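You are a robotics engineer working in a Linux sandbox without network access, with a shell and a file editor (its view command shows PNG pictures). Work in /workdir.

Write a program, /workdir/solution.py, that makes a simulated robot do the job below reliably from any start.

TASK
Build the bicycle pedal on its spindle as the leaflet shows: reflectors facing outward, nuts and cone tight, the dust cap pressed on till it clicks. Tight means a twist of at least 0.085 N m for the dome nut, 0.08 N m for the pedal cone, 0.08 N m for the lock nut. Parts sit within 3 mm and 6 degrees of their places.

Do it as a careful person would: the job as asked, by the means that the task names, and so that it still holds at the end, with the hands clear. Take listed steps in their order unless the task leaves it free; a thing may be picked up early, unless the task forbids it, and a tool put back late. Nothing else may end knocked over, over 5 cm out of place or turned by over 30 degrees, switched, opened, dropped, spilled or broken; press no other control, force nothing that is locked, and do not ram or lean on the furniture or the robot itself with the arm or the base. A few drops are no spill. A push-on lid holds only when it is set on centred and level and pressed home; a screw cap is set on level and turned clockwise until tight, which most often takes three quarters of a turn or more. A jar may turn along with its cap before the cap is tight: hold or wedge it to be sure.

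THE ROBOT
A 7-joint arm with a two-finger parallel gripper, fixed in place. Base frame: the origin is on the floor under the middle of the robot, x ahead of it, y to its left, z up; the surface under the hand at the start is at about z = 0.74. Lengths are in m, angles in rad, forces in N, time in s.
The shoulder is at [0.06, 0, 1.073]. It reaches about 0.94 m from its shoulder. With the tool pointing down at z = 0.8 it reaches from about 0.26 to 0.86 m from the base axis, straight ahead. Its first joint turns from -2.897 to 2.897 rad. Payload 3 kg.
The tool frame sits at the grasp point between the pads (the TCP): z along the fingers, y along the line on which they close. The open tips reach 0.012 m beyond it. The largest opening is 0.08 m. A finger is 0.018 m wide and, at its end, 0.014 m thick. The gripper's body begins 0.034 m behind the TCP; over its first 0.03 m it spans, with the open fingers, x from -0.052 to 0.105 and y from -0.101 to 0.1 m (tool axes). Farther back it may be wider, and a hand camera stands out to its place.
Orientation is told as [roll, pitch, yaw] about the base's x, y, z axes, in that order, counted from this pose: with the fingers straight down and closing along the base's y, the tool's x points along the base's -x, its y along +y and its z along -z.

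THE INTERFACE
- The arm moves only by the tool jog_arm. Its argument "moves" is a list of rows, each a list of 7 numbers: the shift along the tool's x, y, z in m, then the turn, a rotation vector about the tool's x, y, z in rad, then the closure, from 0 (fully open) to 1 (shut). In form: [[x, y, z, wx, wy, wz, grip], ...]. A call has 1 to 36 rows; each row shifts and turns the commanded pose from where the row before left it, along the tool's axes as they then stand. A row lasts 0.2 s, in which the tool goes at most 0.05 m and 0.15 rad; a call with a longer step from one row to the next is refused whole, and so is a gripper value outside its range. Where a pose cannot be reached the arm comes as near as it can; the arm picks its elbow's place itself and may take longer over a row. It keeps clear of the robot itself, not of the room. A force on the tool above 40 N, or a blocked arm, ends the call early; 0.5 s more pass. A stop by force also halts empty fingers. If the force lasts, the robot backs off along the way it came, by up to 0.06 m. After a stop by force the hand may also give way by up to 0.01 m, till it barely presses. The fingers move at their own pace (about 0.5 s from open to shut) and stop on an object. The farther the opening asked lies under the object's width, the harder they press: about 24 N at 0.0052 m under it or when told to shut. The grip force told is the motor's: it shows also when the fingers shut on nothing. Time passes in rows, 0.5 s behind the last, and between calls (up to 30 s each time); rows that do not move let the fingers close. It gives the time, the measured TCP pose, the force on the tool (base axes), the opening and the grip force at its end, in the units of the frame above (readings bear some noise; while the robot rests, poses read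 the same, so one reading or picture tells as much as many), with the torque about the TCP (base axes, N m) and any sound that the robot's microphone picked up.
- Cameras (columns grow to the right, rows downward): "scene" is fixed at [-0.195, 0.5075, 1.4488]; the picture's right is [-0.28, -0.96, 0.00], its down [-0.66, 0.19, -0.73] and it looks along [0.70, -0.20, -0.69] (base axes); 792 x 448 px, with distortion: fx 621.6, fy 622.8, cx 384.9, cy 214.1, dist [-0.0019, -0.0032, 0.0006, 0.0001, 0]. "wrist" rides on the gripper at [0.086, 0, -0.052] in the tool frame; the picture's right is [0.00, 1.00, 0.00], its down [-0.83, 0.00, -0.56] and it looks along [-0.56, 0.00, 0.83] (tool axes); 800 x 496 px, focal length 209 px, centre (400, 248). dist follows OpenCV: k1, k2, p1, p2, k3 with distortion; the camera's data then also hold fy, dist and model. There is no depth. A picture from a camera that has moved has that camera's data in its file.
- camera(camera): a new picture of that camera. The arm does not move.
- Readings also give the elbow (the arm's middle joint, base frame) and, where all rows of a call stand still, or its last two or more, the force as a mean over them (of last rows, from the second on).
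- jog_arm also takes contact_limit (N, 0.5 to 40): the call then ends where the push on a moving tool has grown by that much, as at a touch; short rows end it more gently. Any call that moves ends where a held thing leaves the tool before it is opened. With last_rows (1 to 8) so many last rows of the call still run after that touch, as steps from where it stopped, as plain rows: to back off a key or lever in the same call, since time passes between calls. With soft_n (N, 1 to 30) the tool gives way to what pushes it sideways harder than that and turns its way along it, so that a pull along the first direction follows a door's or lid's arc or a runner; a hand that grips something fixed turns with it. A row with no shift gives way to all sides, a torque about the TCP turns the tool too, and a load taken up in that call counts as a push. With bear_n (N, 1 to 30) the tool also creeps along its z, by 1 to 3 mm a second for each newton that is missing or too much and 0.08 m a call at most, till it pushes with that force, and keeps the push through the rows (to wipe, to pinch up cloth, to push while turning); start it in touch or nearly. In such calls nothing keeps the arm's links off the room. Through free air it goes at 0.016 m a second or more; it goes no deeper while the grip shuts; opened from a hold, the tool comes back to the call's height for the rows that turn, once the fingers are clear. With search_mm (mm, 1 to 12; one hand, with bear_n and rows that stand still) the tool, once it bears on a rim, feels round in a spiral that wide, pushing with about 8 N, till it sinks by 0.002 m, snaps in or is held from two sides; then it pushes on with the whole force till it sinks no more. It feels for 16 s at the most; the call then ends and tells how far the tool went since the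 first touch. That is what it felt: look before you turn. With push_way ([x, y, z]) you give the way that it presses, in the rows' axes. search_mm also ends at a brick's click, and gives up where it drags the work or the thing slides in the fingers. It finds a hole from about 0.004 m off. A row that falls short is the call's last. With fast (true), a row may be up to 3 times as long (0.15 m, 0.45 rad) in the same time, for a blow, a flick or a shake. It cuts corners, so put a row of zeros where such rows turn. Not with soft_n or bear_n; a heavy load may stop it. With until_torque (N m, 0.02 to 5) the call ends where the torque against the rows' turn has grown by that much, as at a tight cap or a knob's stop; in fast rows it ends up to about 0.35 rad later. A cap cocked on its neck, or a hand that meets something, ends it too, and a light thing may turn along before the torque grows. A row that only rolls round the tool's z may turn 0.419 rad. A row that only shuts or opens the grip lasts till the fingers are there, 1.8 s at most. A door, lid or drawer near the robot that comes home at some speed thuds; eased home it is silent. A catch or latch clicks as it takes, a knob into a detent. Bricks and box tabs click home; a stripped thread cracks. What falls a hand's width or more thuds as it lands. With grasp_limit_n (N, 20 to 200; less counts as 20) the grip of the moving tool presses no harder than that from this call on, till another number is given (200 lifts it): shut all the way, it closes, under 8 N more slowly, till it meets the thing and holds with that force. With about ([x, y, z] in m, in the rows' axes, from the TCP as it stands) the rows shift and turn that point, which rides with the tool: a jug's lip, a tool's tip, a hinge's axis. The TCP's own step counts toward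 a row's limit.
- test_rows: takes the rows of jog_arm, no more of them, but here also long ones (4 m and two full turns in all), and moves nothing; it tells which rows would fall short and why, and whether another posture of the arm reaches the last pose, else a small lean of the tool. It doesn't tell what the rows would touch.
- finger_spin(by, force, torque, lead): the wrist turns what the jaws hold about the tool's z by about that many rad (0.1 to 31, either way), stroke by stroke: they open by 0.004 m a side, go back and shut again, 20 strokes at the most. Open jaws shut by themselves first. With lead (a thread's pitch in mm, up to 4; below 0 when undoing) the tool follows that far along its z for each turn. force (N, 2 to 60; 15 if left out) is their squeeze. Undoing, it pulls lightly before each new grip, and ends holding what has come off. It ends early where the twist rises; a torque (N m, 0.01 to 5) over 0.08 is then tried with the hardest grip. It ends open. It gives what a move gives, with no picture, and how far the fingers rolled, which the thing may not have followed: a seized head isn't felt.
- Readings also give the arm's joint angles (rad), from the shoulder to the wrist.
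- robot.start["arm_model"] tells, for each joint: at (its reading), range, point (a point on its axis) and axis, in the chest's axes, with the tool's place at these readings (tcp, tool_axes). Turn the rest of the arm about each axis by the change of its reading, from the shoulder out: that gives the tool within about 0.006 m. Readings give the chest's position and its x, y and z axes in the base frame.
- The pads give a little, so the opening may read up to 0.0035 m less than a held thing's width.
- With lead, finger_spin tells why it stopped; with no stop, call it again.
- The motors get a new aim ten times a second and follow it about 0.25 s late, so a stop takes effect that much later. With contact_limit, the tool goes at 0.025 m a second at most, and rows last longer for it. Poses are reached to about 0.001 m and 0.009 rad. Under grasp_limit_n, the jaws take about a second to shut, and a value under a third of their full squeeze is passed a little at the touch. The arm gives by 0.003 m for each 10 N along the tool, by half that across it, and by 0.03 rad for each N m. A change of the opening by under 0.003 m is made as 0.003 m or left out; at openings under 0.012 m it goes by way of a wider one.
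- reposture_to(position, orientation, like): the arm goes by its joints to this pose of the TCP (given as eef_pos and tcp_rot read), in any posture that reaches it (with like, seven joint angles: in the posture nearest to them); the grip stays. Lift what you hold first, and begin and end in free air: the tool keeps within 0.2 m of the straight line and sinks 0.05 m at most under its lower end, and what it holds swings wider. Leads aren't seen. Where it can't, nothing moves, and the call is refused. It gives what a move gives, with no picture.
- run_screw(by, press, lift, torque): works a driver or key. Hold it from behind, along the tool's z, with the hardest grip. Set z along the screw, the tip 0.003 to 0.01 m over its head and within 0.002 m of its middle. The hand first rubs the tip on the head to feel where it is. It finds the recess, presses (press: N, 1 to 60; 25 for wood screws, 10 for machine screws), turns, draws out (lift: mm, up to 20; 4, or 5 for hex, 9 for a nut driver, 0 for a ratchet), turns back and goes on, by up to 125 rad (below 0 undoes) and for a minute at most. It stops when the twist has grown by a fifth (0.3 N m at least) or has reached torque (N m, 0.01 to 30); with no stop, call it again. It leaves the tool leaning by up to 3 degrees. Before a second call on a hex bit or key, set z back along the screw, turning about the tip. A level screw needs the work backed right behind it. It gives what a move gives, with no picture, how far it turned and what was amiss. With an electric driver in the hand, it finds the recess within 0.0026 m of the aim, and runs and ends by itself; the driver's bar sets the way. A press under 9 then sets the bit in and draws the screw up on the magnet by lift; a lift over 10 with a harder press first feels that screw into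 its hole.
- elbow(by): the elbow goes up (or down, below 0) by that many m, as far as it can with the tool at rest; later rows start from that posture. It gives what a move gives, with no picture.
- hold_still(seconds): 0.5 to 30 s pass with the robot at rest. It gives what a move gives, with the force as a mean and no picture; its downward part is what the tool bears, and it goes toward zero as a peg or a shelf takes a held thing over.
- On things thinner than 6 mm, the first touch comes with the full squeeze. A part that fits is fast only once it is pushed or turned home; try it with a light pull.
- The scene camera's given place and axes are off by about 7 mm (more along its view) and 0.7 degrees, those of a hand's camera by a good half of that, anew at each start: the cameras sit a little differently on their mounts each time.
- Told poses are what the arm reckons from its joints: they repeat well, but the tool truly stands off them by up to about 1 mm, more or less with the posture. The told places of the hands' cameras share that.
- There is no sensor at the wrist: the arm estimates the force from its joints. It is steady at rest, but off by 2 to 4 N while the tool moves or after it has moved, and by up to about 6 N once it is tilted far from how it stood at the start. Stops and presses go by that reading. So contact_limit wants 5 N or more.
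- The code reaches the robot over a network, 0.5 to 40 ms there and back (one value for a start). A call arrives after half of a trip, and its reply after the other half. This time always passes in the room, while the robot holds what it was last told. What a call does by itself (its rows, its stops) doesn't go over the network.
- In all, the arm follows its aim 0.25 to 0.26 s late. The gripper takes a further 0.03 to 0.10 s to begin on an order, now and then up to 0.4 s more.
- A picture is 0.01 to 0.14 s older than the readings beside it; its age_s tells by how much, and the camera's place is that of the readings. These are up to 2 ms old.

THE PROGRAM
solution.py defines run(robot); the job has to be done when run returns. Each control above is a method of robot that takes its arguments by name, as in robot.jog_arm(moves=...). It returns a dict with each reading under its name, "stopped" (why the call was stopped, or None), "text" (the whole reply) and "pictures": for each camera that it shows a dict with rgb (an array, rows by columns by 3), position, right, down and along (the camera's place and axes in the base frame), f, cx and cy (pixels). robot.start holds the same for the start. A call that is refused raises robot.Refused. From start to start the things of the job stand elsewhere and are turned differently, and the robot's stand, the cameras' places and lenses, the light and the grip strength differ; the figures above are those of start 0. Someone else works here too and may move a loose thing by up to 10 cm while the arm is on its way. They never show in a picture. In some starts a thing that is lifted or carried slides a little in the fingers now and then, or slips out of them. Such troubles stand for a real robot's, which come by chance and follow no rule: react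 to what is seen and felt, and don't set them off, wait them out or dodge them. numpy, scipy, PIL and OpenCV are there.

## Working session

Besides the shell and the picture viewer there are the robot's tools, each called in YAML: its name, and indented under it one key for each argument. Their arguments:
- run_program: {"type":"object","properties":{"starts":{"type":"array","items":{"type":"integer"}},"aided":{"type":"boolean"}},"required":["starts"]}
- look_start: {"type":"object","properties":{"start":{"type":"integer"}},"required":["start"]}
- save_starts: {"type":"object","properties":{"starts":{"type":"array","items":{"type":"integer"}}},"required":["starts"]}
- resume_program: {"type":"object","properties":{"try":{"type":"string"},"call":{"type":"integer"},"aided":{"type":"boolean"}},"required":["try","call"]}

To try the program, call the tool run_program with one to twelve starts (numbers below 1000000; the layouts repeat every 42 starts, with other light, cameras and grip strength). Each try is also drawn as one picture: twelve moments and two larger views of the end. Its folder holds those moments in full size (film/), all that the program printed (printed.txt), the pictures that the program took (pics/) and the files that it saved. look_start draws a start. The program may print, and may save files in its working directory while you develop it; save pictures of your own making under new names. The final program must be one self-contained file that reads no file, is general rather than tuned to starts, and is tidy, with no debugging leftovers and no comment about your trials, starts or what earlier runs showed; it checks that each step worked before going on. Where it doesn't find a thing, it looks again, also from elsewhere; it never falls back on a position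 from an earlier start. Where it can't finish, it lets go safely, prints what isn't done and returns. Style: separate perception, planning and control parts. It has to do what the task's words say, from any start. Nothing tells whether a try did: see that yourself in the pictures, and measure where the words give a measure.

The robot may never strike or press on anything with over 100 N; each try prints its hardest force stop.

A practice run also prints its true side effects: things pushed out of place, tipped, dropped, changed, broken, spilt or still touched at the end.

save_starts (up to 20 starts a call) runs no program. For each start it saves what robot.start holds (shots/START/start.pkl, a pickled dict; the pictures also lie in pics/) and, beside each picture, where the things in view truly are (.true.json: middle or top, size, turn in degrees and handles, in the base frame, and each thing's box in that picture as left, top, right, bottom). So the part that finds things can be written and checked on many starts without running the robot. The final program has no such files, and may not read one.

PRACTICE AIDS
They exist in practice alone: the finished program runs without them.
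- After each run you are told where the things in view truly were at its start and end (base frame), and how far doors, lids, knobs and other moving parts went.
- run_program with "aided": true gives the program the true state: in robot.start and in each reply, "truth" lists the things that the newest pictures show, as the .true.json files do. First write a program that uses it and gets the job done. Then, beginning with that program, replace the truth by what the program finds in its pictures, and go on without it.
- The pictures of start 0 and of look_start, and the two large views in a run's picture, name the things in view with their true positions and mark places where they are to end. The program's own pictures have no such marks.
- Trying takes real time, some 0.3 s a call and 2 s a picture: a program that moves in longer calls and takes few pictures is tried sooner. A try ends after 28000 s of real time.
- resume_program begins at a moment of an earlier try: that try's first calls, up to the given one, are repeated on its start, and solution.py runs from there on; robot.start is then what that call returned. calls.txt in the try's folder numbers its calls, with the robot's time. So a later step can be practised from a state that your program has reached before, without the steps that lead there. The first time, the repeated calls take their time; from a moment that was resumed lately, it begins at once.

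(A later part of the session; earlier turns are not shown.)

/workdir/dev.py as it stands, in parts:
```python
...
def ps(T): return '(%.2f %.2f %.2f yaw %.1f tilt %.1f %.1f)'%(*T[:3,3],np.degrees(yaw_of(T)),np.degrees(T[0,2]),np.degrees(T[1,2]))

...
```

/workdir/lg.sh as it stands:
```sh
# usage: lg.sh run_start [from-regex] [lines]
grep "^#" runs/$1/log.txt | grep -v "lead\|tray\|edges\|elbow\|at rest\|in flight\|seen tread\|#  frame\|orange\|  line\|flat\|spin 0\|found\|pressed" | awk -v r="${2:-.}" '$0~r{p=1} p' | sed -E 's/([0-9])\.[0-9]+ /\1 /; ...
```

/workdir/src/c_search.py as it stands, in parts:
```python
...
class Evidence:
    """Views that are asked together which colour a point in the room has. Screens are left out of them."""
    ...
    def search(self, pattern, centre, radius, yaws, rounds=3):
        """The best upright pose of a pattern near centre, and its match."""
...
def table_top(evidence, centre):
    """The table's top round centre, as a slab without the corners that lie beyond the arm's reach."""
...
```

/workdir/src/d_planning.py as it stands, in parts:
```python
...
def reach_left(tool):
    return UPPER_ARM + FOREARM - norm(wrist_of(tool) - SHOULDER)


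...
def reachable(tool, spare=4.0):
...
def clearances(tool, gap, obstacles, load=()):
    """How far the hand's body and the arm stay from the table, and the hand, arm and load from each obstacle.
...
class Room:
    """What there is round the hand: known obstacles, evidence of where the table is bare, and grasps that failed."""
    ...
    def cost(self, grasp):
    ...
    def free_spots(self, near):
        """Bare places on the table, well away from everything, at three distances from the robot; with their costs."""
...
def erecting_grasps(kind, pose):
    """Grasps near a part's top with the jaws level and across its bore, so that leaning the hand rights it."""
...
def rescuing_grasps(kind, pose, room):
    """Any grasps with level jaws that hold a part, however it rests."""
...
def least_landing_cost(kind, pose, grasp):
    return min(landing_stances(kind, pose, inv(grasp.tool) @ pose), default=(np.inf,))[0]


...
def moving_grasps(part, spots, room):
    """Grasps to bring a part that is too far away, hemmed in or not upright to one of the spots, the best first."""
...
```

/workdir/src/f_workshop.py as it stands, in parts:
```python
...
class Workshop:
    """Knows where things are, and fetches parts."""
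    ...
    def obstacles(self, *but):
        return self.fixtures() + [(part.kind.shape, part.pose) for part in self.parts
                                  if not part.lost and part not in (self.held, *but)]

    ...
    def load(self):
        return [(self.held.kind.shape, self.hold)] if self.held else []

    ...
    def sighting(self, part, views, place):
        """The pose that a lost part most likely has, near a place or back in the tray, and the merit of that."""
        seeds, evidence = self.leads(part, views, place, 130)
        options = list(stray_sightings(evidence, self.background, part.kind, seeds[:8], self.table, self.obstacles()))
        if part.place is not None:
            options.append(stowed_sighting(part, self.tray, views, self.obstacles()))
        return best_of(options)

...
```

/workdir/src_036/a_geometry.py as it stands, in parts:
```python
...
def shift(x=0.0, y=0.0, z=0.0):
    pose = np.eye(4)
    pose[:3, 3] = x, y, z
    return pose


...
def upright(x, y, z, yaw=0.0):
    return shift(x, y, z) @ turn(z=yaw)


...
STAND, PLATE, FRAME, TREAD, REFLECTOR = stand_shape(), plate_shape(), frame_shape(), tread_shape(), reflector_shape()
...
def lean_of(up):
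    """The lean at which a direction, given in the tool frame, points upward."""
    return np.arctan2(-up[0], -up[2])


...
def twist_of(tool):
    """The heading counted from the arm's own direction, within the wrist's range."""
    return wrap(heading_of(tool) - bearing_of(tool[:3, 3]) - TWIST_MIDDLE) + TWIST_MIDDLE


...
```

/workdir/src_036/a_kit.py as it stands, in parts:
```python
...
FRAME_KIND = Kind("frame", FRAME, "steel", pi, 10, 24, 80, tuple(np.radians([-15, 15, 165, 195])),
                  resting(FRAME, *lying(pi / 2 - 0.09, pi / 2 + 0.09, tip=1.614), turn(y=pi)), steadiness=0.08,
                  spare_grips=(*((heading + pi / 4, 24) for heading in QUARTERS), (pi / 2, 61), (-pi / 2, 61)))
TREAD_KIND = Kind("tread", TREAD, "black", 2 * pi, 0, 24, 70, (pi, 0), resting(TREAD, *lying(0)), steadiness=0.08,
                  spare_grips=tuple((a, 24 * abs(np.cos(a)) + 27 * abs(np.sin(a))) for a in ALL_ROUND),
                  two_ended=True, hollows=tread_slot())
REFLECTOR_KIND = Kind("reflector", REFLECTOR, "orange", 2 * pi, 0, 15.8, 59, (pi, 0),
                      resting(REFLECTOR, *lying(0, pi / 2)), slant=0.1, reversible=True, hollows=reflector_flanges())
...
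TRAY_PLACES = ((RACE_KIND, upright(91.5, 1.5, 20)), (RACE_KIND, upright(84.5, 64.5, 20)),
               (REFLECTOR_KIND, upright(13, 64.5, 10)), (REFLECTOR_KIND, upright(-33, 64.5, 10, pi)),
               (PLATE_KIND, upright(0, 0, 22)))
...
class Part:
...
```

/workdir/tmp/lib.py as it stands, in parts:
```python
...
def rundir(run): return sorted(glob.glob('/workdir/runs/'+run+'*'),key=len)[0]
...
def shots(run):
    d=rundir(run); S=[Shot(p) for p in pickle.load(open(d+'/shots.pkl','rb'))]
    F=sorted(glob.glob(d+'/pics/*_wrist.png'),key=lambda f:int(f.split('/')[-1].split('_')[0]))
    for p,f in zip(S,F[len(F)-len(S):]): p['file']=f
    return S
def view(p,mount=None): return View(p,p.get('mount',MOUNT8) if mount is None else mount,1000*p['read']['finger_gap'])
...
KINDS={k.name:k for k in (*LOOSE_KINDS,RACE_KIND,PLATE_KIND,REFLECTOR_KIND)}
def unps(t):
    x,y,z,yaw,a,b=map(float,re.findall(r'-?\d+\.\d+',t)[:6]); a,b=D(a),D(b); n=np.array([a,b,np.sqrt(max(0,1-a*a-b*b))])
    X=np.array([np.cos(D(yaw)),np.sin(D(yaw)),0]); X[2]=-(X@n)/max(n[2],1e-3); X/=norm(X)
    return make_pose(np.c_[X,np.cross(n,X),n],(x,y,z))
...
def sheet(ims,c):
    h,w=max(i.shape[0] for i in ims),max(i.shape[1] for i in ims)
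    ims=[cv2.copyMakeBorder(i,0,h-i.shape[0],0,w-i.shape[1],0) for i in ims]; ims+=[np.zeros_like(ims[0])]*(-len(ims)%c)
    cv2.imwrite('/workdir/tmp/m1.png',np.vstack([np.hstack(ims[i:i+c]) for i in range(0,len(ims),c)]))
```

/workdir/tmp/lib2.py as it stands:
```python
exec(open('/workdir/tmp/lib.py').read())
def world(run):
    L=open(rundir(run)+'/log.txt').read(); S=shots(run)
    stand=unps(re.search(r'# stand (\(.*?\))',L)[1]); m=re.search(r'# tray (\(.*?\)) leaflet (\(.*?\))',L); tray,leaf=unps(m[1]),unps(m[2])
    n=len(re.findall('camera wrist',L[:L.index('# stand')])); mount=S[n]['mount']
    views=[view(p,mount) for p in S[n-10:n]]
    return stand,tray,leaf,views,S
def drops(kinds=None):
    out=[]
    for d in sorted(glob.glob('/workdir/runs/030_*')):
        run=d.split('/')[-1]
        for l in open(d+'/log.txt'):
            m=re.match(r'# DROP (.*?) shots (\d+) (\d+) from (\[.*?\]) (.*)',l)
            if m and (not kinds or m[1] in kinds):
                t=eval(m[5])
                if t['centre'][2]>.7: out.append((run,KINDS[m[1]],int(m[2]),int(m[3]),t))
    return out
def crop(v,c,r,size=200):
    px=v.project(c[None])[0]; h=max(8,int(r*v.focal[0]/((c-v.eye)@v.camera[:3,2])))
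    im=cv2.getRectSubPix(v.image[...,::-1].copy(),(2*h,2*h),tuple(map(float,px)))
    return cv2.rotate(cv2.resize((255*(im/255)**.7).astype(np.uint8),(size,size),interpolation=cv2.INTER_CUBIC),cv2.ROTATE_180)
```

```bash
cd /workdir; cat src/a_geometry.py | sed -n 60,353p
```

```text
def wrap(angle, period=2 * pi):
    return (angle + period / 2) % period - period / 2


def polygon(radius, sides, x=0.0, y=0.0, phase=0.0):
    angles = phase + np.arange(sides) * 2 * pi / sides
    return np.c_[x + radius * np.cos(angles), y + radius * np.sin(angles)]


def rectangle(x0, x1, y0, y1):
    return np.array([[x0, y0], [x1, y0], [x1, y1], [x0, y1]], float)


class Shape:
    """A rigid model: sampled sharp edges, upright round rods, balls, and convex solids that hide them."""

    def __init__(self):
        self.points, self.tangents, self.rods, self.balls, self.solids, self.corners = [], [], [], [], [], []

    def line(self, start, end, count):
        start, end = np.array(start, float), np.array(end, float)
        self.points += [start + t * (end - start) for t in (np.arange(count) + 1) / (count + 1)]
        self.tangents += [(end - start) / norm(end - start)] * count
        return self

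    def arc(self, radius, z, angles, x=0.0, y=0.0):
        self.points += [[x + radius * np.cos(a), y + radius * np.sin(a), z] for a in angles]
        self.tangents += [[-np.sin(a), np.cos(a), 0] for a in angles]
        return self

    def ring(self, radius, z, count, x=0.0, y=0.0):
        return self.arc(radius, z, np.arange(count) * 2 * pi / count, x, y)

    def outline(self, corners, z, spacing):
        for a, b in zip(corners, np.roll(corners, -1, 0)):
            self.line([*a, z], [*b, z], max(2, round(norm(b - a) / spacing)))
        return self

    def solid(self, corners, z0, z1, pose=np.eye(4)):
        sides = np.roll(corners, -1, 0) - corners
        normals = np.c_[sides[:, 1], -sides[:, 0]] / norm(sides, axis=1)[:, None]
        limits = np.r_[(normals * corners).sum(1), z1, -z0]
        normals = np.r_[np.c_[normals, np.zeros(len(normals))], [[0, 0, 1], [0, 0, -1]]] @ pose[:3, :3].T
        self.solids.append((normals, limits + normals @ pose[:3, 3]))
        self.corners.append(carry(pose, [[*corner, z] for z in (z0, z1) for corner in corners]))
        return self

    def uprights(self, corners, z0, z1, count):
        for corner in corners:
            self.line([*corner, z0], [*corner, z1], count)
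        return self

    def rod(self, radius, z0, z1, count, x=0.0, y=0.0):
        self.rods.append((x, y, radius, np.linspace(z0, z1, count + 2)[1:-1]))
        return self.solid(polygon(radius, 16, x, y), z0, z1)

    def ball(self, radius, z):
        self.balls.append((radius, np.array([0, 0, z])))
        return self

    @cached_property
    def wireframes(self):
        """For each solid, points all along its edges."""
        frames = []
        for corners in self.corners:
            low, high = np.split(corners, 2)
            ends = zip(np.r_[low, high, low], np.r_[np.roll(low, 1, 0), np.roll(high, 1, 0), high])
            frames.append(np.concatenate([np.linspace(a, b, 2 + int(norm(b - a) / 10)) for a, b in ends]))
        return frames

    @cached_property
    def skeleton(self):
        points = np.concatenate(self.wireframes)
        return points[np.unique(np.round(points / 3), axis=0, return_index=True)[1]]

    @cached_property
    def middle(self):
        return (self.skeleton.min(0) + self.skeleton.max(0)) / 2

    @cached_property
    def radius(self):
        return norm(self.skeleton - self.middle, axis=1).max()

    def edges(self, eye):
        """Points and tangents of all edges, with the outlines of rods and balls as seen from eye."""
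        points, tangents = [np.reshape(self.points, (-1, 3))], [np.reshape(self.tangents, (-1, 3))]
        for x, y, radius, heights in self.rods:
            way = eye[:2] - [x, y]
            half = np.arccos(min(1, radius / norm(way)))
            for angle in np.arctan2(way[1], way[0]) + np.array([-half, half]):
                foot = [x + radius * np.cos(angle), y + radius * np.sin(angle), 0]
                points.append(foot + np.outer(heights, [0, 0, 1]))
                tangents.append(np.tile([0, 0, 1.0], (len(heights), 1)))
        for radius, centre in self.balls:
            way, *across = np.linalg.svd([eye - centre])[2]
            spokes = polygon(1, 32) @ across
            points.append(centre + radius * spokes)
            tangents.append(np.cross(way, spokes))
        return np.concatenate(points), np.concatenate(tangents)

    def chords(self, points, way, grow=0.0):
        """For each solid: after how many times way the points enter it, and after how many they leave it."""
        for normals, limits in self.solids:
            outside, rate = points @ normals.T - limits - grow, way @ normals.T
            crossing = -outside / np.where(rate == 0, 1e-12, rate)
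            yield np.where(rate < 0, crossing, -np.inf).max(-1), np.where(rate >= 0, crossing, np.inf).min(-1)

    def hides(self, points, eye, grow=-0.25):
        chords = self.chords(points, eye - points, grow)
        return np.any([enter.clip(min=0) < leave.clip(max=1) for enter, leave in chords], axis=0)

    def first_hit(self, points, way):
        """Where lines through the points first meet the shape, in multiples of way; infinite where they miss it."""
        return np.min([np.where(enter < leave, enter, np.inf) for enter, leave in self.chords(points, way)], axis=0)

    def distance(self, points):
        """A lower bound of each point's distance from the solids, below zero inside them."""
        return np.min([(points @ normals.T - limits).max(-1) for normals, limits in self.solids], axis=0)


# ---- The kit. Each part has its origin at the foot of its bore, and z up. ----

TABLE_Z = 740.0
SPINDLE_TIP = 143.0
ROD_X, ROD_TIP = 28.0, 83.0
SIDES = (-1, 1)
STAND_BASE, TRAY_BOARD = rectangle(-62, 62, -36, 36), rectangle(-62, 122, -32, 91.3)


def stand_shape():
    shape = Shape()
    base, block = STAND_BASE, rectangle(-31.4, 31.4, -20.5, 20.5)
    shape.outline(base, 0.5, 6).outline(base, 7.3, 6).solid(base, 0, 7.3)
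    shape.outline(block, 28.6, 8).solid(block, 7, 28.6)
    for a in SIDES:
        for b in SIDES:
            shape.outline(polygon(5.2, 6, 49 * a, 23 * b, pi / 6), 11.6, 1.7)
            shape.rod(2.9, 29, 40, 3, 24 * a, 15.85 * b).ring(1.45, 41.4, 8, 24 * a, 15.85 * b)
    shape.rod(8.8, 29, 36.7, 2).ring(8.8, 36.7, 16)
    shape.rod(4.5, 37, 119.1, 24).ring(4.5, 119.1, 20)
    return shape.rod(3.95, 119, 141.2, 14).ring(3.95, 141.2, 20).ring(3.0, SPINDLE_TIP, 24)


def add_plate(shape, z):
    for a in SIDES:
        shape.line([44 * a, -8, z], [44 * a, 8, z], 8).arc(15.5, z, a * np.linspace(1.02, 2.12, 8))
        for b in SIDES:
            shape.line([10 * a, 12.05 * b, z], [40 * a, 12.05 * b, z], 12)
            shape.arc(5, z, np.arctan2(b, a) + np.array([-0.45, 0, 0.45]), 39 * a, 7.05 * b)
    return shape.solid(rectangle(-44, 44, -12, 12), 0, z).solid(polygon(15.5, 16), 0, z)


def plate_shape():
    shape = add_plate(Shape(), 4).ring(12.45, 4, 36)
    return shape.ring(2.95, 4, 14, ROD_X).ring(2.95, 4, 14, -ROD_X)


def frame_shape():
    shape = add_plate(Shape(), 2.8)
    shape.rod(12, 3, 79.3, 14).ring(11.95, 82.3, 36).ring(10, 83.3, 32).ring(5.1, 79.3, 20)
    for side in SIDES:
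        x = ROD_X * side
        shape.rod(2.5, 3, 72.5, 10, x).ring(2.5, 72.5, 12, x).rod(2.5, 72.5, 80.5, 5, x).ring(1.6, ROD_TIP, 12, x)
    return shape


def tread_shape():
    slot = np.array([[15, 5.5], [11.7, 5.5], [11.7, 8.5], [7.7, 8.5]])
    block = rectangle(-12, 15, -11.95, 11.95)
    top = np.r_[block[:2], slot * [1, -1], slot[::-1], block[2:]]
    shape = Shape().outline(top, 68, 1.8).ring(3.1, 68, 20).outline(block, 0, 3)
    shape.uprights([(15, -5.5), (15, 5.5)], 8, 68, 10).line([15, -5.5, 8], [15, 5.5, 8], 6)
    return shape.uprights(block, 0, 68, 14).solid(block, 0, 68)


def reflector_shape():
    back, lens = rectangle(-1.4, 1.4, -7.9, 7.9), rectangle(1.4, 4.8, -5, 5)
    shape = Shape().outline(back, 59, 1.2).outline(lens, 58.7, 1.2).outline(back, 0, 1.2).outline(lens, 0, 1.2)
    shape.uprights(back, 0, 59, 14).uprights(lens[1:3], 0, 58.7, 14)
    return shape.solid(back, 0, 59).solid(lens, 0, 58.7)


def race_shape():
    return Shape().ring(9.3, 4.1, 40).ring(4.85, 4.1, 28).ring(9.3, 0.9, 24).solid(polygon(9.3, 16), 0.9, 4.1)


def dome_shape():
    shape = Shape().ring(6.9, 0, 28).rod(7, 0, 10, 8)
    return shape.ring(6.6, 10.2, 28).ball(6.6, 8.3).solid(polygon(4.5, 8), 10, 13).solid(polygon(1.5, 4), 13, 14.7)


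def cone_shape():
    shape = Shape().ring(9.9, 10, 36).ring(4.2, 10, 28).ring(9.9, 2.2, 28).rod(10, 2.2, 10, 5)
    return shape.ring(8.4, 0, 36).ring(4.6, 0, 28).solid(polygon(8.4, 16), 0, 2.2)


def lock_nut_shape():
    corners = polygon(8, 6)
    shape = Shape().outline(corners, 8, 1.3).ring(4.45, 8, 28).outline(corners, 0, 3)
    return shape.uprights(corners, 0, 8, 2).solid(corners, 0, 8)


def cap_shape():
    shape = Shape().ring(14.9, 0, 36).ring(12, 0, 36).ring(14.9, 31.4, 36).rod(14.9, 0, 31.4, 14)
    return shape.solid(polygon(5, 8), 31.4, 34.5)


def tray_shape():
    """The origin lies under the end plate's middle."""
    board, block = TRAY_BOARD, rectangle(-55, 35, 45.7, 83.2)
    shape = Shape().outline(board, 9.5, 6).outline(board, 0, 6).solid(board, 0, 9.5)
    return shape.outline(block, 25.7, 6).solid(block, 9.5, 25.7)


def leaflet_shape():
    """A sheet that leans on a prop. The origin is the middle of its front foot, and y points to its back."""
    shape = Shape().solid(np.array([[0, 0], [193, 0], [165, 265]]), -210, 210, turn(z=pi / 2) @ turn(x=pi / 2))
    corners = np.array([[-210, 0, 0], [210, 0, 0], [210, 165, 265], [-210, 165, 265]])
    for a, b in zip(corners, np.roll(corners, 1, 0)):
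        shape.line(a, b, 30)
    return shape


TRAY, LEAFLET = tray_shape(), leaflet_shape()
WHOLE_PEDAL = Shape().solid(rectangle(-44, 44, -12, 12), 38, 129).solid(polygon(15.5, 16), 38, 149)
STAND, PLATE, FRAME, TREAD, REFLECTOR = stand_shape(), plate_shape(), frame_shape(), tread_shape(), reflector_shape()
RACE, DOME, CONE, LOCK_NUT, CAP = race_shape(), dome_shape(), cone_shape(), lock_nut_shape(), cap_shape()

# ---- The hand, in the tool frame. ----

TIP = 12.0
PAD = np.array([[x, 0, z] for x in np.linspace(-9, 9, 10) for z in np.linspace(-6, TIP, 10)])
OPEN = 80.0
CAMERA_MOUNT = make_pose(np.array([[0, 1, 0], [-0.8275, 0, -0.5615], [-0.5615, 0, 0.8275]]).T, (86, 0, -52))
POINTING_DOWN = turn(y=pi)
SHOULDER = np.array([60.0, 0.0, 1073.0])
TWIST_MIDDLE, TWIST_SPAN = pi / 4, 2.86


def tool_pose(place, heading, lean=0.0):
    """The hand camera looks along heading, and lean swings the fingertips that way."""
    return upright(*place, heading) @ turn(y=-lean) @ POINTING_DOWN


def lean_of(up):
    """The lean at which a direction, given in the tool frame, points upward."""
    return np.arctan2(-up[0], -up[2])


def heading_of(tool):
    return np.arctan2(-tool[0, 1], tool[1, 1])


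def bearing_of(place):
    return np.arctan2(place[1] - SHOULDER[1], place[0] - SHOULDER[0])


def twist_of(tool):
    """The heading counted from the arm's own direction, within the wrist's range."""
    return wrap(heading_of(tool) - bearing_of(tool[:3, 3]) - TWIST_MIDDLE) + TWIST_MIDDLE


def swivel_between(start, goal):
    """The turn about the vertical from one tool pose to another, the way round that the wrist can go."""
    return twist_of(goal) - twist_of(start) + wrap(bearing_of(goal[:3, 3]) - bearing_of(start[:3, 3]))


@lru_cache
def hand_shape(gap, tip=TIP):
    shape = Shape().solid(rectangle(-24, 24, -101, 101), -100, -34).solid(rectangle(-52, -28, -21, 21), -92, -53)
    shape.solid(rectangle(-32, -24, -50, 50), -100, -42)
    for side in SIDES:
        for inner, outer, z0, z1 in ((0, 13.5, -6, tip), (7, 20, -16, -6), (10, 26, -34, -16)):
            y0, y1 = sorted((side * (gap / 2 + inner), side * (gap / 2 + outer)))
            shape.solid(rectangle(-9, 9, y0, y1), z0, z1)
    return shape


def pinch(shape, hold):
    """How wide a part is between the pads, how far aside its middle is, and how insecurely it would sit there."""
    points, way = carry(inv(hold), PAD), hold[1, :3]
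    left, right = shape.first_hit(points, way), -shape.first_hit(points, -way)
    if np.isfinite(left).sum() < 4:
        return 0.0, 0.0, np.inf
    width, patches = right.max() - left.min(), (PAD[left < left.min() + 0.3], PAD[right > right.max() - 0.3])
    skew = norm(patches[0].mean(0) - patches[1].mean(0)) / max(width, 1)
    slips = skew > 0.4 or any(patch[:, 2].min() > TIP - 1 for patch in patches)
    return width, left.min() + width / 2, np.inf if slips else 6 * skew + 3 / min(map(len, patches))


CAMERA_HOUSING = Shape().solid(rectangle(78, 112, -16, 16), -78, -40).solid(rectangle(30, 90, -6, 6), -115, -62)
HAND_BODY = np.concatenate([*hand_shape(0).corners[:3], CAMERA_HOUSING.corners[0]])
```

```bash
cd /workdir; sh lg.sh 037_start54 "INJECTED" 26; echo; sed -n 72,130p runs/037_start54/log.txt | grep "lead\|camera" | head -24 | cut -c1-100; echo == 55; sed -n '390,$p' runs/037_start55/log.txt | grep "^#" | grep -v "lead\|tray\|flat" | head -24 | cut -c1-130; echo == 63;  sed -n '189,$p' runs/037_start63/log.txt | grep "^#" | grep -v "lead\|tray\|flat" | head -14 | cut -c1-130
```

```text
INJECTED lower ball race 6 [363. 493. 866.]
SETBACK the part has left the fingers [363. 493. 866.]
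neighbour cone moved 0 0.75
neighbour lock nut moved 0 0.79
SIGHTING ball race [363. 493. 740.] (501 429 776 yaw 10.9 tilt 29.9 27.2) 0.83
SIGHTING ball race [502. 431. 740.] (462 497 782 yaw 40.9 tilt -33.6 36.6) 1.02
SIGHTING ball race [461. 499. 740.] (402 462 751 yaw 36.1 tilt -33.4 35.6) 0.49
neighbour frame moved 1 0.59
SIGHTING ball race [ 38. 809. 740.] (-63 960 750 yaw 24.2 tilt -20.8 21.6) 0.93
SIGHTING ball race [-65. 961. 740.] (-70 959 750 yaw 8.1 tilt -30.7 30.4) 0.42
neighbour dome nut moved 0 0.71
SIGHTING ball race [461. 380. 740.] (400 460 750 yaw 27.3 tilt -33.3 35.7) 1.10
accept ball race (400 460 750 yaw 27.3 tilt -33.3 35.7) 1.10
confirm ball race (396 458 750 yaw 31.5 tilt -36.2 39.0) moved 5.1 0.75
confirm ball race (395 457 750 yaw 32.0 tilt -36.5 39.2) moved 1.2 0.51
confirm ball race (395 457 750 yaw 31.9 tilt -36.4 39.2) moved 0.3 0.38
SETBACK the ball race is not where it was [394. 459. 788.]
neighbour cone moved 0 0.79
neighbour dome nut moved 0 0.73
SIGHTING ball race [396. 457. 740.] (496 353 759 yaw -47.3 tilt 0.0 -0.0) 0.34
neighbour frame moved 0 0.64
SIGHTING ball race [ 26. 797. 740.] (-6 750 748 yaw 83.8 tilt -36.4 -35.5) 0.65
SIGHTING ball race [-28. 980. 740.] (-115 914 749 yaw 3.1 tilt -30.1 27.7) 0.49
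SIGHTING ball race [-118.  932.  740.] (497 350 759 yaw -47.3 tilt 0.0 -0.0) 0.00
accept ball race (-6 750 748 yaw 83.8 tilt -36.4 -35.5) 0.65
confirm ball race (-4 749 748 yaw 82.0 tilt -37.4 -34.4) moved 1.9 0.42

55 camera wrist shot 16
57 camera wrist shot 17
60 camera wrist shot 18
63 camera wrist shot 19
66 camera wrist shot 20
#   lead ball race 0 0.12 [502. 431. 778.] tilt 45 0.32 0.64
69 camera wrist shot 21
72 camera wrist shot 22
75 camera wrist shot 23
#   lead ball race 0 0 [398. 463. 742.] tilt 0 0.11 0.00
#   lead ball race 0 0.12 [394. 465. 746.] tilt 64 0.41 0.00
#   lead ball race 0 0.12 [461. 499. 784.] tilt 60 0.39 0.75
#   lead ball race 0 0.12 [437. 504. 751.] tilt 63 0.37 0.00
78 camera wrist shot 24
81 camera wrist shot 25
84 camera wrist shot 26
#   lead ball race 0 0.12 [544. 352. 747.] tilt 45 0.39 0.00
#   lead ball race 0 0.12 [570. 374. 747.] tilt 45 0.35 0.00
#   lead ball race 0 0.12 [401. 464. 752.] tilt 59 0.21 0.40
#   lead ball race 0 0.12 [405. 403. 750.] tilt 58 0.16 0.00
86 camera wrist shot 27
89 camera wrist shot 28
92 camera wrist shot 29
== 55
# INJECTED reflector 5 [488. 583. 969.]
# SETBACK the part has left the fingers [488. 583. 969.]
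#  frame (0.32 0.12 38.42 yaw 1.1 tilt -0.2 -0.0)
#   edges 0.68 0.68 [0.95 1.  ]
#  seen tread (-0.26 -0.28 -0.74 yaw -2.4 tilt 0.0 0.1) 0.84
#   edges 0.64 0.64 [0.98 0.98]
#  seen tread (0.00 0.20 -0.48 yaw -0.4 tilt -0.2 -0.2) 0.82
#   orange [0. 0.] [0. 0. 0. 0. 0. 0. 0.]
#  seen reflector (-0.00 -0.00 0.00 yaw 0.0 tilt -0.0 0.0) 0.00
#  frame (-0.00 0.09 38.70 yaw 1.2 tilt 0.1 -0.0)
#   edges 0.65 0.66 [0.99 0.94 0.95]
#  seen tread (-0.09 -0.27 -0.21 yaw -2.8 tilt 0.0 0.1) 0.83
#   edges 0.69 0.69 [0.98 0.99 0.99]
#  seen tread (-0.43 -0.00 -0.13 yaw -0.6 tilt 0.0 -0.1) 0.84
#   orange [0. 0. 0.] [0. 0. 0. 0. 0. 0. 0.]
#  seen reflector (-0.00 -0.00 0.00 yaw 0.0 tilt 0.0 0.0) 0.00
#   elbow -104 -> -49 [-0.7  0.4  0.3]
#  neighbour dome nut moved 0.4 0.72
#  SIGHTING reflector [488. 585. 740.] (518.69 553.47 742.30 yaw 133.7 tilt -15.0 25.4) 1.34
#  accept reflector (518.69 553.47 742.30 yaw 133.7 tilt -15.0 25.4) 1.34
#  confirm reflector (521.07 552.13 744.79 yaw 138.3 tilt -18.5 28.2) moved 3.7 0.87
#  confirm reflector (520.90 552.22 745.47 yaw 138.9 tilt -18.2 28.3) moved 0.7 0.55
# SETBACK the jaws closed to 0.0 mm on the reflector [510. 571. 786.]
#   elbow 63 -> 52 [-0.  -0.7  0.1]
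== 63
# INJECTED frame 8 [439. 599. 981.]
# SETBACK the part has left the fingers [439. 599. 981.]
#   edges 0.11 0.11 [0.   0.   0.06]
#  seen frame (-0.04 0.21 2.08 yaw -0.2 tilt 0.1 -0.2) 0.07
#   edges 0.09 0.11 [0.05 0.   0.  ]
#  seen frame (0.29 0.16 1.40 yaw -0.6 tilt 0.3 -0.1) 0.06
#  SIGHTING frame [439. 599. 740.] (521.51 641.17 756.01 yaw 113.7 tilt 52.5 22.8) 1.26
#  SIGHTING frame [558. 657. 740.] (521.74 641.37 755.99 yaw 113.5 tilt 52.6 22.6) 1.15
#  accept frame (521.74 641.37 755.99 yaw 113.5 tilt 52.6 22.6) 1.15
# SETBACK the frame is out of reach [547. 642. 868.]
# SETBACK the frame is out of reach [445. 575. 912.]
# SETBACK the frame is out of reach [420. 561. 912.]
# SETBACK the frame is out of reach [445. 575. 912.]
# SETBACK the frame is out of reach [420. 561. 912.]
```

```bash
cd /workdir; for s in 54 55 63 83; do python3 - <<EOF
import pickle
S=pickle.load(open('runs/037_start$s/shots.pkl','rb'))
want={'54':'race','55':'reflector','63':'frame','83':'reflector'}['$s']
seen={}
for p in S[-8:]:
    for t in p['truth'] or []:
        if want in t['name'] or 'tray' in t['name']: seen[t['name']]={k:v for k,v in t.items() if k not in('box','name')}
print('$s'); [print(' ',k,v) for k,v in seen.items()]
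EOF
done | cut -c1-260
```

```text
54
  pedal ball race {'centre': [0.541, 0.398, 0.762], 'size': [0.019, 0.019, 0.005], 'yaw': -47.0, 'tilt': 0, 'foot_top_z': [0.76, 0.765]}
  hub ball race {'centre': [0.039, 0.788, 0.762], 'size': [0.024, 0.024, 0.005], 'yaw': -45.0, 'tilt': 0, 'foot_top_z': [0.76, 0.765]}
55
  pedal reflector {'centre': [0.586, 0.486, 0.779], 'size': [0.006, 0.016, 0.059], 'yaw': -46.0, 'tilt': 0, 'foot_top_z': [0.75, 0.809]}
63
  pedal frame {'centre': [0.559, 0.659, 0.754], 'size': [0.088, 0.031, 0.084], 'yaw': -66.0, 'tilt': 92, 'foot_top_z': [0.733, 0.775]}
83
  pedal reflector {'centre': [0.455, 0.517, 0.795], 'size': [0.006, 0.016, 0.059], 'yaw': -16.0, 'tilt': 0, 'foot_top_z': [0.766, 0.825]}
```

```bash
cd /workdir; cat > tmp/lib3.py <<'EOF'
exec(open('/workdir/tmp/lib2.py').read())
def log(run): return open(rundir(run)+'/log.txt').read()
def shop_of(run):
    stand,tray,leaf,views,S=world(run); L=log(run)
    shop=Workshop(None); shop.stand,shop.tray,shop.leaflet=stand,tray,leaf
    shop.evidence=Evidence(views); shop.table=table_top(shop.evidence,stand[:3,3])
    shop.parts=[Part(k,tray@p,p,stowed=True) for k,p in TRAY_PLACES]+[Part(KINDS[m[1]],unps(m[2])) for m in re.finditer(r'# found (.*?) (\(.*?\))',L)][:8]
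    shop.background=Evidence(views,shop.obstacles()[3:])
    return shop,S
def events(run,pat):
    """(last shots, match) for each log line matching"""
    cur=[]
    for l in log(run).split('\n'):
        m=re.search(r'camera wrist shot (\d+)',l)
        if m: cur.append(int(m[1]))
        m=re.search(pat,l)
        if m: yield cur[-3:],m
def arr(t): return np.array(list(map(float,t.split())))
EOF
cat > tmp/c1.py <<'EOF'
exec(open('/workdir/tmp/lib3.py').read())
ims=[]
run='037_start83'; S=shots(run)
ev=[e for e in events(run,r'SIGHTING reflector|confirm reflector.* 0.00$')]
for ii in (ev[-2][0],ev[-1][0][-1:]):
    for i in ii: ims.append(crop(view(S[i]),np.array([455,517,790.]),60,300))
run='037_start54'; S=shots(run)
ev=[e for e in events(run,r'SIGHTING ball race')]
for i in ev[0][0]+ev[1][0][:1]: ims.append(crop(view(S[i]),np.array([420,435,768.]),60,300))
run='037_start55'; S=shots(run)
ev=[e for e in events(run,r'SIGHTING reflector \[488|confirm reflector \(520.9')]
for i in ev[0][0]+ev[1][0][-1:]: ims.append(crop(view(S[i]),np.array([513,563,752.]),70,300))
sheet(ims,4)
EOF
python3 tmp/c1.py; sed -n '390,$p' runs/037_start55/log.txt | grep "^#" | grep -v "lead\|tray\|flat\|edges\|seen\|orange\|frame\|elbow" | sed -n 8,24p | cut -c1-130
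```

```text
# SETBACK the jaws closed to 0.0 mm on the reflector [510. 571. 786.]
#  neighbour dome nut moved 0.2 0.69
#  SIGHTING reflector [521. 552. 740.] (526.47 538.77 744.56 yaw 127.9 tilt -26.8 48.0) 1.42
#  accept reflector (526.47 538.77 744.56 yaw 127.9 tilt -26.8 48.0) 1.42
# SETBACK the reflector is out of reach [484. 509. 857.]
# SETBACK the reflector is out of reach [461. 621. 912.]
# SETBACK the reflector is out of reach [479. 603. 912.]
# SETBACK the reflector is out of reach [461. 621. 912.]
# SETBACK the reflector is out of reach [479. 603. 912.]
# SETBACK the reflector is out of reach [461. 621. 912.]
# EXC Traceback (most recent call last):
```

View /workdir/tmp/m1.png

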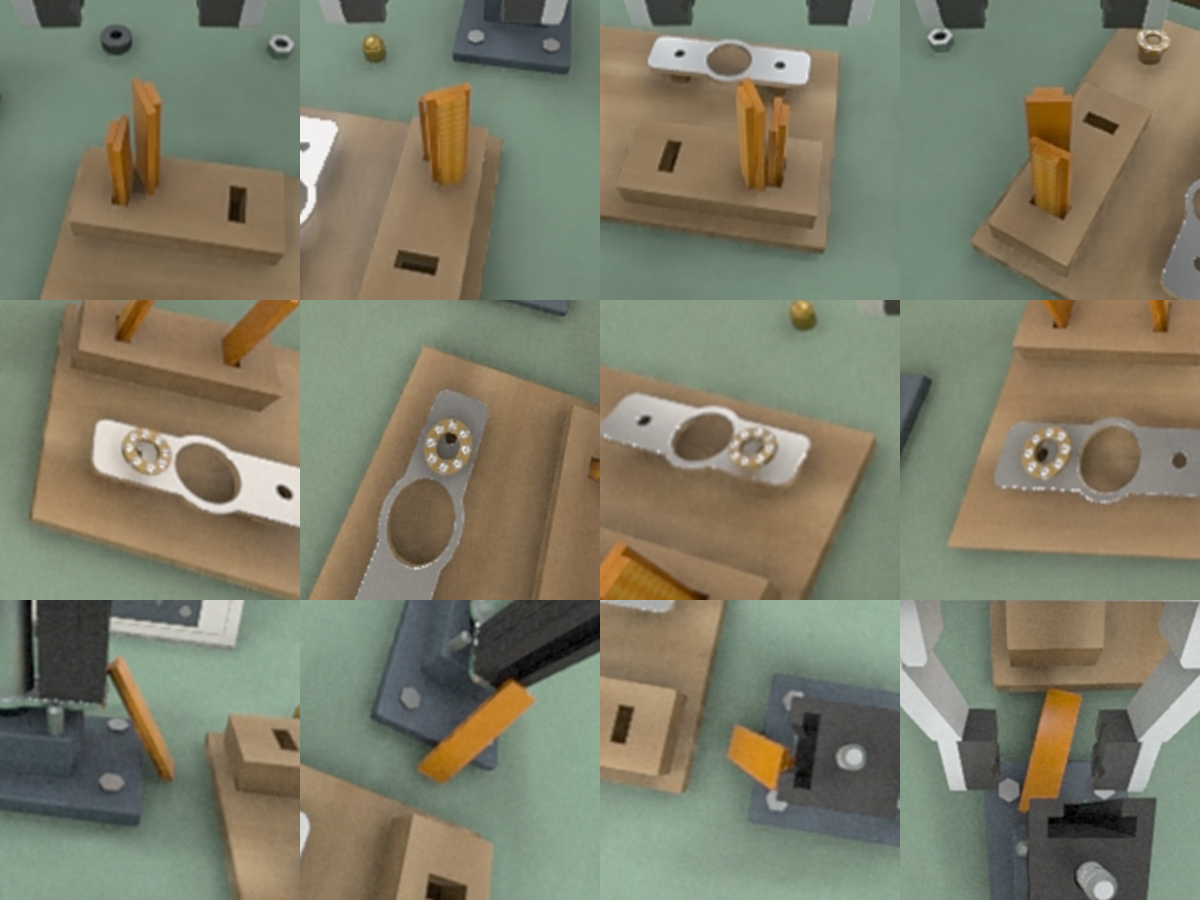

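```bash
cd /workdir; cat > tmp/c2.py <<'EOF'
exec(open('/workdir/tmp/lib3.py').read())
import time
def case(run,kind,pose,pedal):
    shop,S=shop_of(run)
    gone={FRAME_KIND:(FRAME_KIND,),REFLECTOR_KIND:(FRAME_KIND,TREAD_KIND)}[kind]
    shop.parts=[p for p in shop.parts if p.kind not in gone]
    if kind is REFLECTOR_KIND: shop.parts.pop(3)
    obs=shop.obstacles()+([(FRAME,shop.stand@shift(z=38.5)),(TREAD,shop.stand@upright(28,0,41.3)),(TREAD,shop.stand@upright(-28,0,41.3,pi))] if pedal else [])
    room=Room(obs,shop.evidence); part=Part(kind,pose)
    print(run,'stand',ps(shop.stand),'tray',ps(shop.tray),'leaf',ps(shop.leaflet))
    for name,G in (('erect',list(erecting_grasps(kind,pose))),('rescue',list(rescuing_grasps(kind,pose,room)))):
        R=[(c,g) for c,g in G if reachable(g.tool)]
        print(' ',name,len(G),'reachable',len(R),'best reach left',max([reach_left(g.tool) for c,g in G],default=None))
        for c,g in sorted(R,key=lambda o:o[0]+room.cost(o[1]))[:4]:
            print('    c %.1f room %.1f land %.1f lean %.0f twist %.0f w %.0f'%(c,room.cost(g),least_landing_cost(kind,pose,g),np.degrees(lean_of(g.tool[2,:3])),np.degrees(twist_of(g.tool)),g.width),clearances(g.tool,g.gap,obs).round()[:14])
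    t=time.time(); print(' moving',next(moving_grasps(part,room.free_spots(pose[:3,3]),room),None) is not None,time.time()-t)
    return shop,room,part
if __name__=='__main__':
    S=shots('037_start63')
    shop,S=shop_of('037_start63'); ii,m=list(events('037_start63','accept frame'))[-1]
    part=[p for p in shop.parts if p.kind is FRAME_KIND][0]; part.lost=True
    pose,m=shop.sighting(part,[view(S[i]) for i in ii],np.array([558,657,740.])); print(pose.round(2),m); np.save('tmp/f63.npy',pose)
    case('037_start63',FRAME_KIND,pose,False)
    shop,S=shop_of('037_start55'); ii,m=list(events('037_start55','accept reflector'))[-1]
    part=shop.parts[3]; part.lost=True
    pose,m=shop.sighting(part,[view(S[i]) for i in ii],np.array([521,552,740.])); print(pose.round(2),m); np.save('tmp/r55.npy',pose)
    case('037_start55',REFLECTOR_KIND,pose,True)
EOF
python3 tmp/c2.py
```

```text
[[-4.0000e-01  0.0000e+00  9.2000e-01  5.2174e+02]
 [ 9.1000e-01  1.0000e-01  4.0000e-01  6.4136e+02]
 [-9.0000e-02  1.0000e+00 -4.0000e-02  7.5599e+02]
 [ 0.0000e+00  0.0000e+00  0.0000e+00  1.0000e+00]] 1.1471830653290813
037_start63 stand (430.49 570.78 740.00 yaw 134.9 tilt 0.0 0.0) tray (564.60 535.14 739.99 yaw -44.0 tilt 0.0 -0.0) leaf (643.62 684.75 740.00 yaw -38.7 tilt 0.0 -0.0)
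  erect 132 reachable 39 best reach left 40.15513043963858
    c 4.5 room 701.1 land 11.7 lean -40 twist 151 w 61 [ 23. -34.  -7.  20.  69.  51.  -0. -17.   9. 110.  28. 150.  70. 118.]
    c 4.9 room 717.3 land 12.0 lean -45 twist 152 w 61 [ 16. -35.  -6.  16.  69.  48.  -1. -18.  10. 105.   8. 160.  52. 128.]
    c 4.9 room 725.5 land 12.0 lean -45 twist 151 w 61 [ 16. -41.  -8.  21.  69.  51.   1. -13.   7. 107.   9. 156.  53. 124.]
    c 3.9 room 737.0 land 12.0 lean -45 twist 152 w 61 [ 16. -38.  -8.  18.  69.  50.  -0. -15.   8. 106.   8. 158.  52. 126.]
  rescue 18 reachable 4 best reach left 18.85241305342504
    c 4.8 room 350.1 land 10.5 lean 17 twist -30 w 61 [ 22.  -9.  -7.  30.  73.  50.   2. -11.  14. 129.  69. 142. 115. 113.]
    c 4.8 room 350.1 land 10.5 lean -17 twist 150 w 61 [ 43.  -9.  -7.  30.  72.  57.   2. -11.  14. 129.  60. 142. 115. 113.]
    c 5.4 room 359.9 land 10.5 lean 17 twist -30 w 61 [ 20. -11.  -7.  31.  72.  49.   3. -10.  12. 127.  68. 142. 114. 113.]
    c 5.4 room 359.9 land 10.5 lean -17 twist 150 w 61 [ 40. -11.  -7.  31.  72.  57.   3. -10.  12. 127.  59. 142. 114. 113.]
 moving False 0.5221371650695801
[[-1.8000e-01 -8.7000e-01 -4.7000e-01  5.2648e+02]
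 [ 2.2000e-01 -5.0000e-01  8.4000e-01  5.3888e+02]
 [-9.6000e-01  4.0000e-02  2.8000e-01  7.4448e+02]
 [ 0.0000e+00  0.0000e+00  0.0000e+00  1.0000e+00]] 1.3754384253591478
037_start55 stand (464.84 606.89 740.00 yaw 135.0 tilt 0.0 0.0) tray (529.01 452.13 739.98 yaw -45.8 tilt 0.0 -0.0) leaf (555.88 803.75 740.00 yaw -56.4 tilt 0.0 -0.0)
  erect 132 reachable 92 best reach left 97.3875559782349
    c 2.4 room 202.3 land 11.4 lean -35 twist -112 w 16 [ 34.  -0.   8.  66.  40.  61.   6.  17.  30.  42.  32.  75. 205.  -8.]
    c 1.4 room 225.9 land 10.4 lean -15 twist -112 w 16 [ 48.   2.  18.  65.  55.  38.  36.  27.  55.  55.  42.  89. 194.  -2.]
    c 1.4 room 238.5 land 11.4 lean -35 twist -112 w 16 [ 34.  -2.   6.  66.  44.  27.   6.  18.  27.  45.  34.  78. 201.  -8.]
    c 2.7 room 239.7 land 11.7 lean -40 twist -112 w 16 [ 27.  -0.   2.  66.  37.  53.  -1.  15.  31.  40.  30.  72. 207.  -6.]
  rescue 33 reachable 22 best reach left 103.26627183929702
    c 5.7 room 60.9 land 10.5 lean 17 twist 70 w 16 [ 20.   5.  -2.  66.  28.  22.   1.   3.  30.  32.  22.  79. 201.  15.]
    c 4.7 room 257.8 land 10.5 lean 17 twist 69 w 16 [ 25.   2.  -1.  61.  48.  36.   0.   8.  65.  30.  32.  94. 183.  -2.]
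    c 3.2 room 265.1 land 10.5 lean 17 twist 69 w 16 [ 25.   1.  -1.  61.  48.  36.   0.   8.  65.  30.  32.  94. 183.  -2.]
    c 3.2 room 289.2 land 10.5 lean -17 twist -111 w 16 [ 45.  -1.  13.  66.  40.  81.  22.  22.  34.  45.  32.  76. 208.  -8.]
 moving False 1.0578975677490234
```

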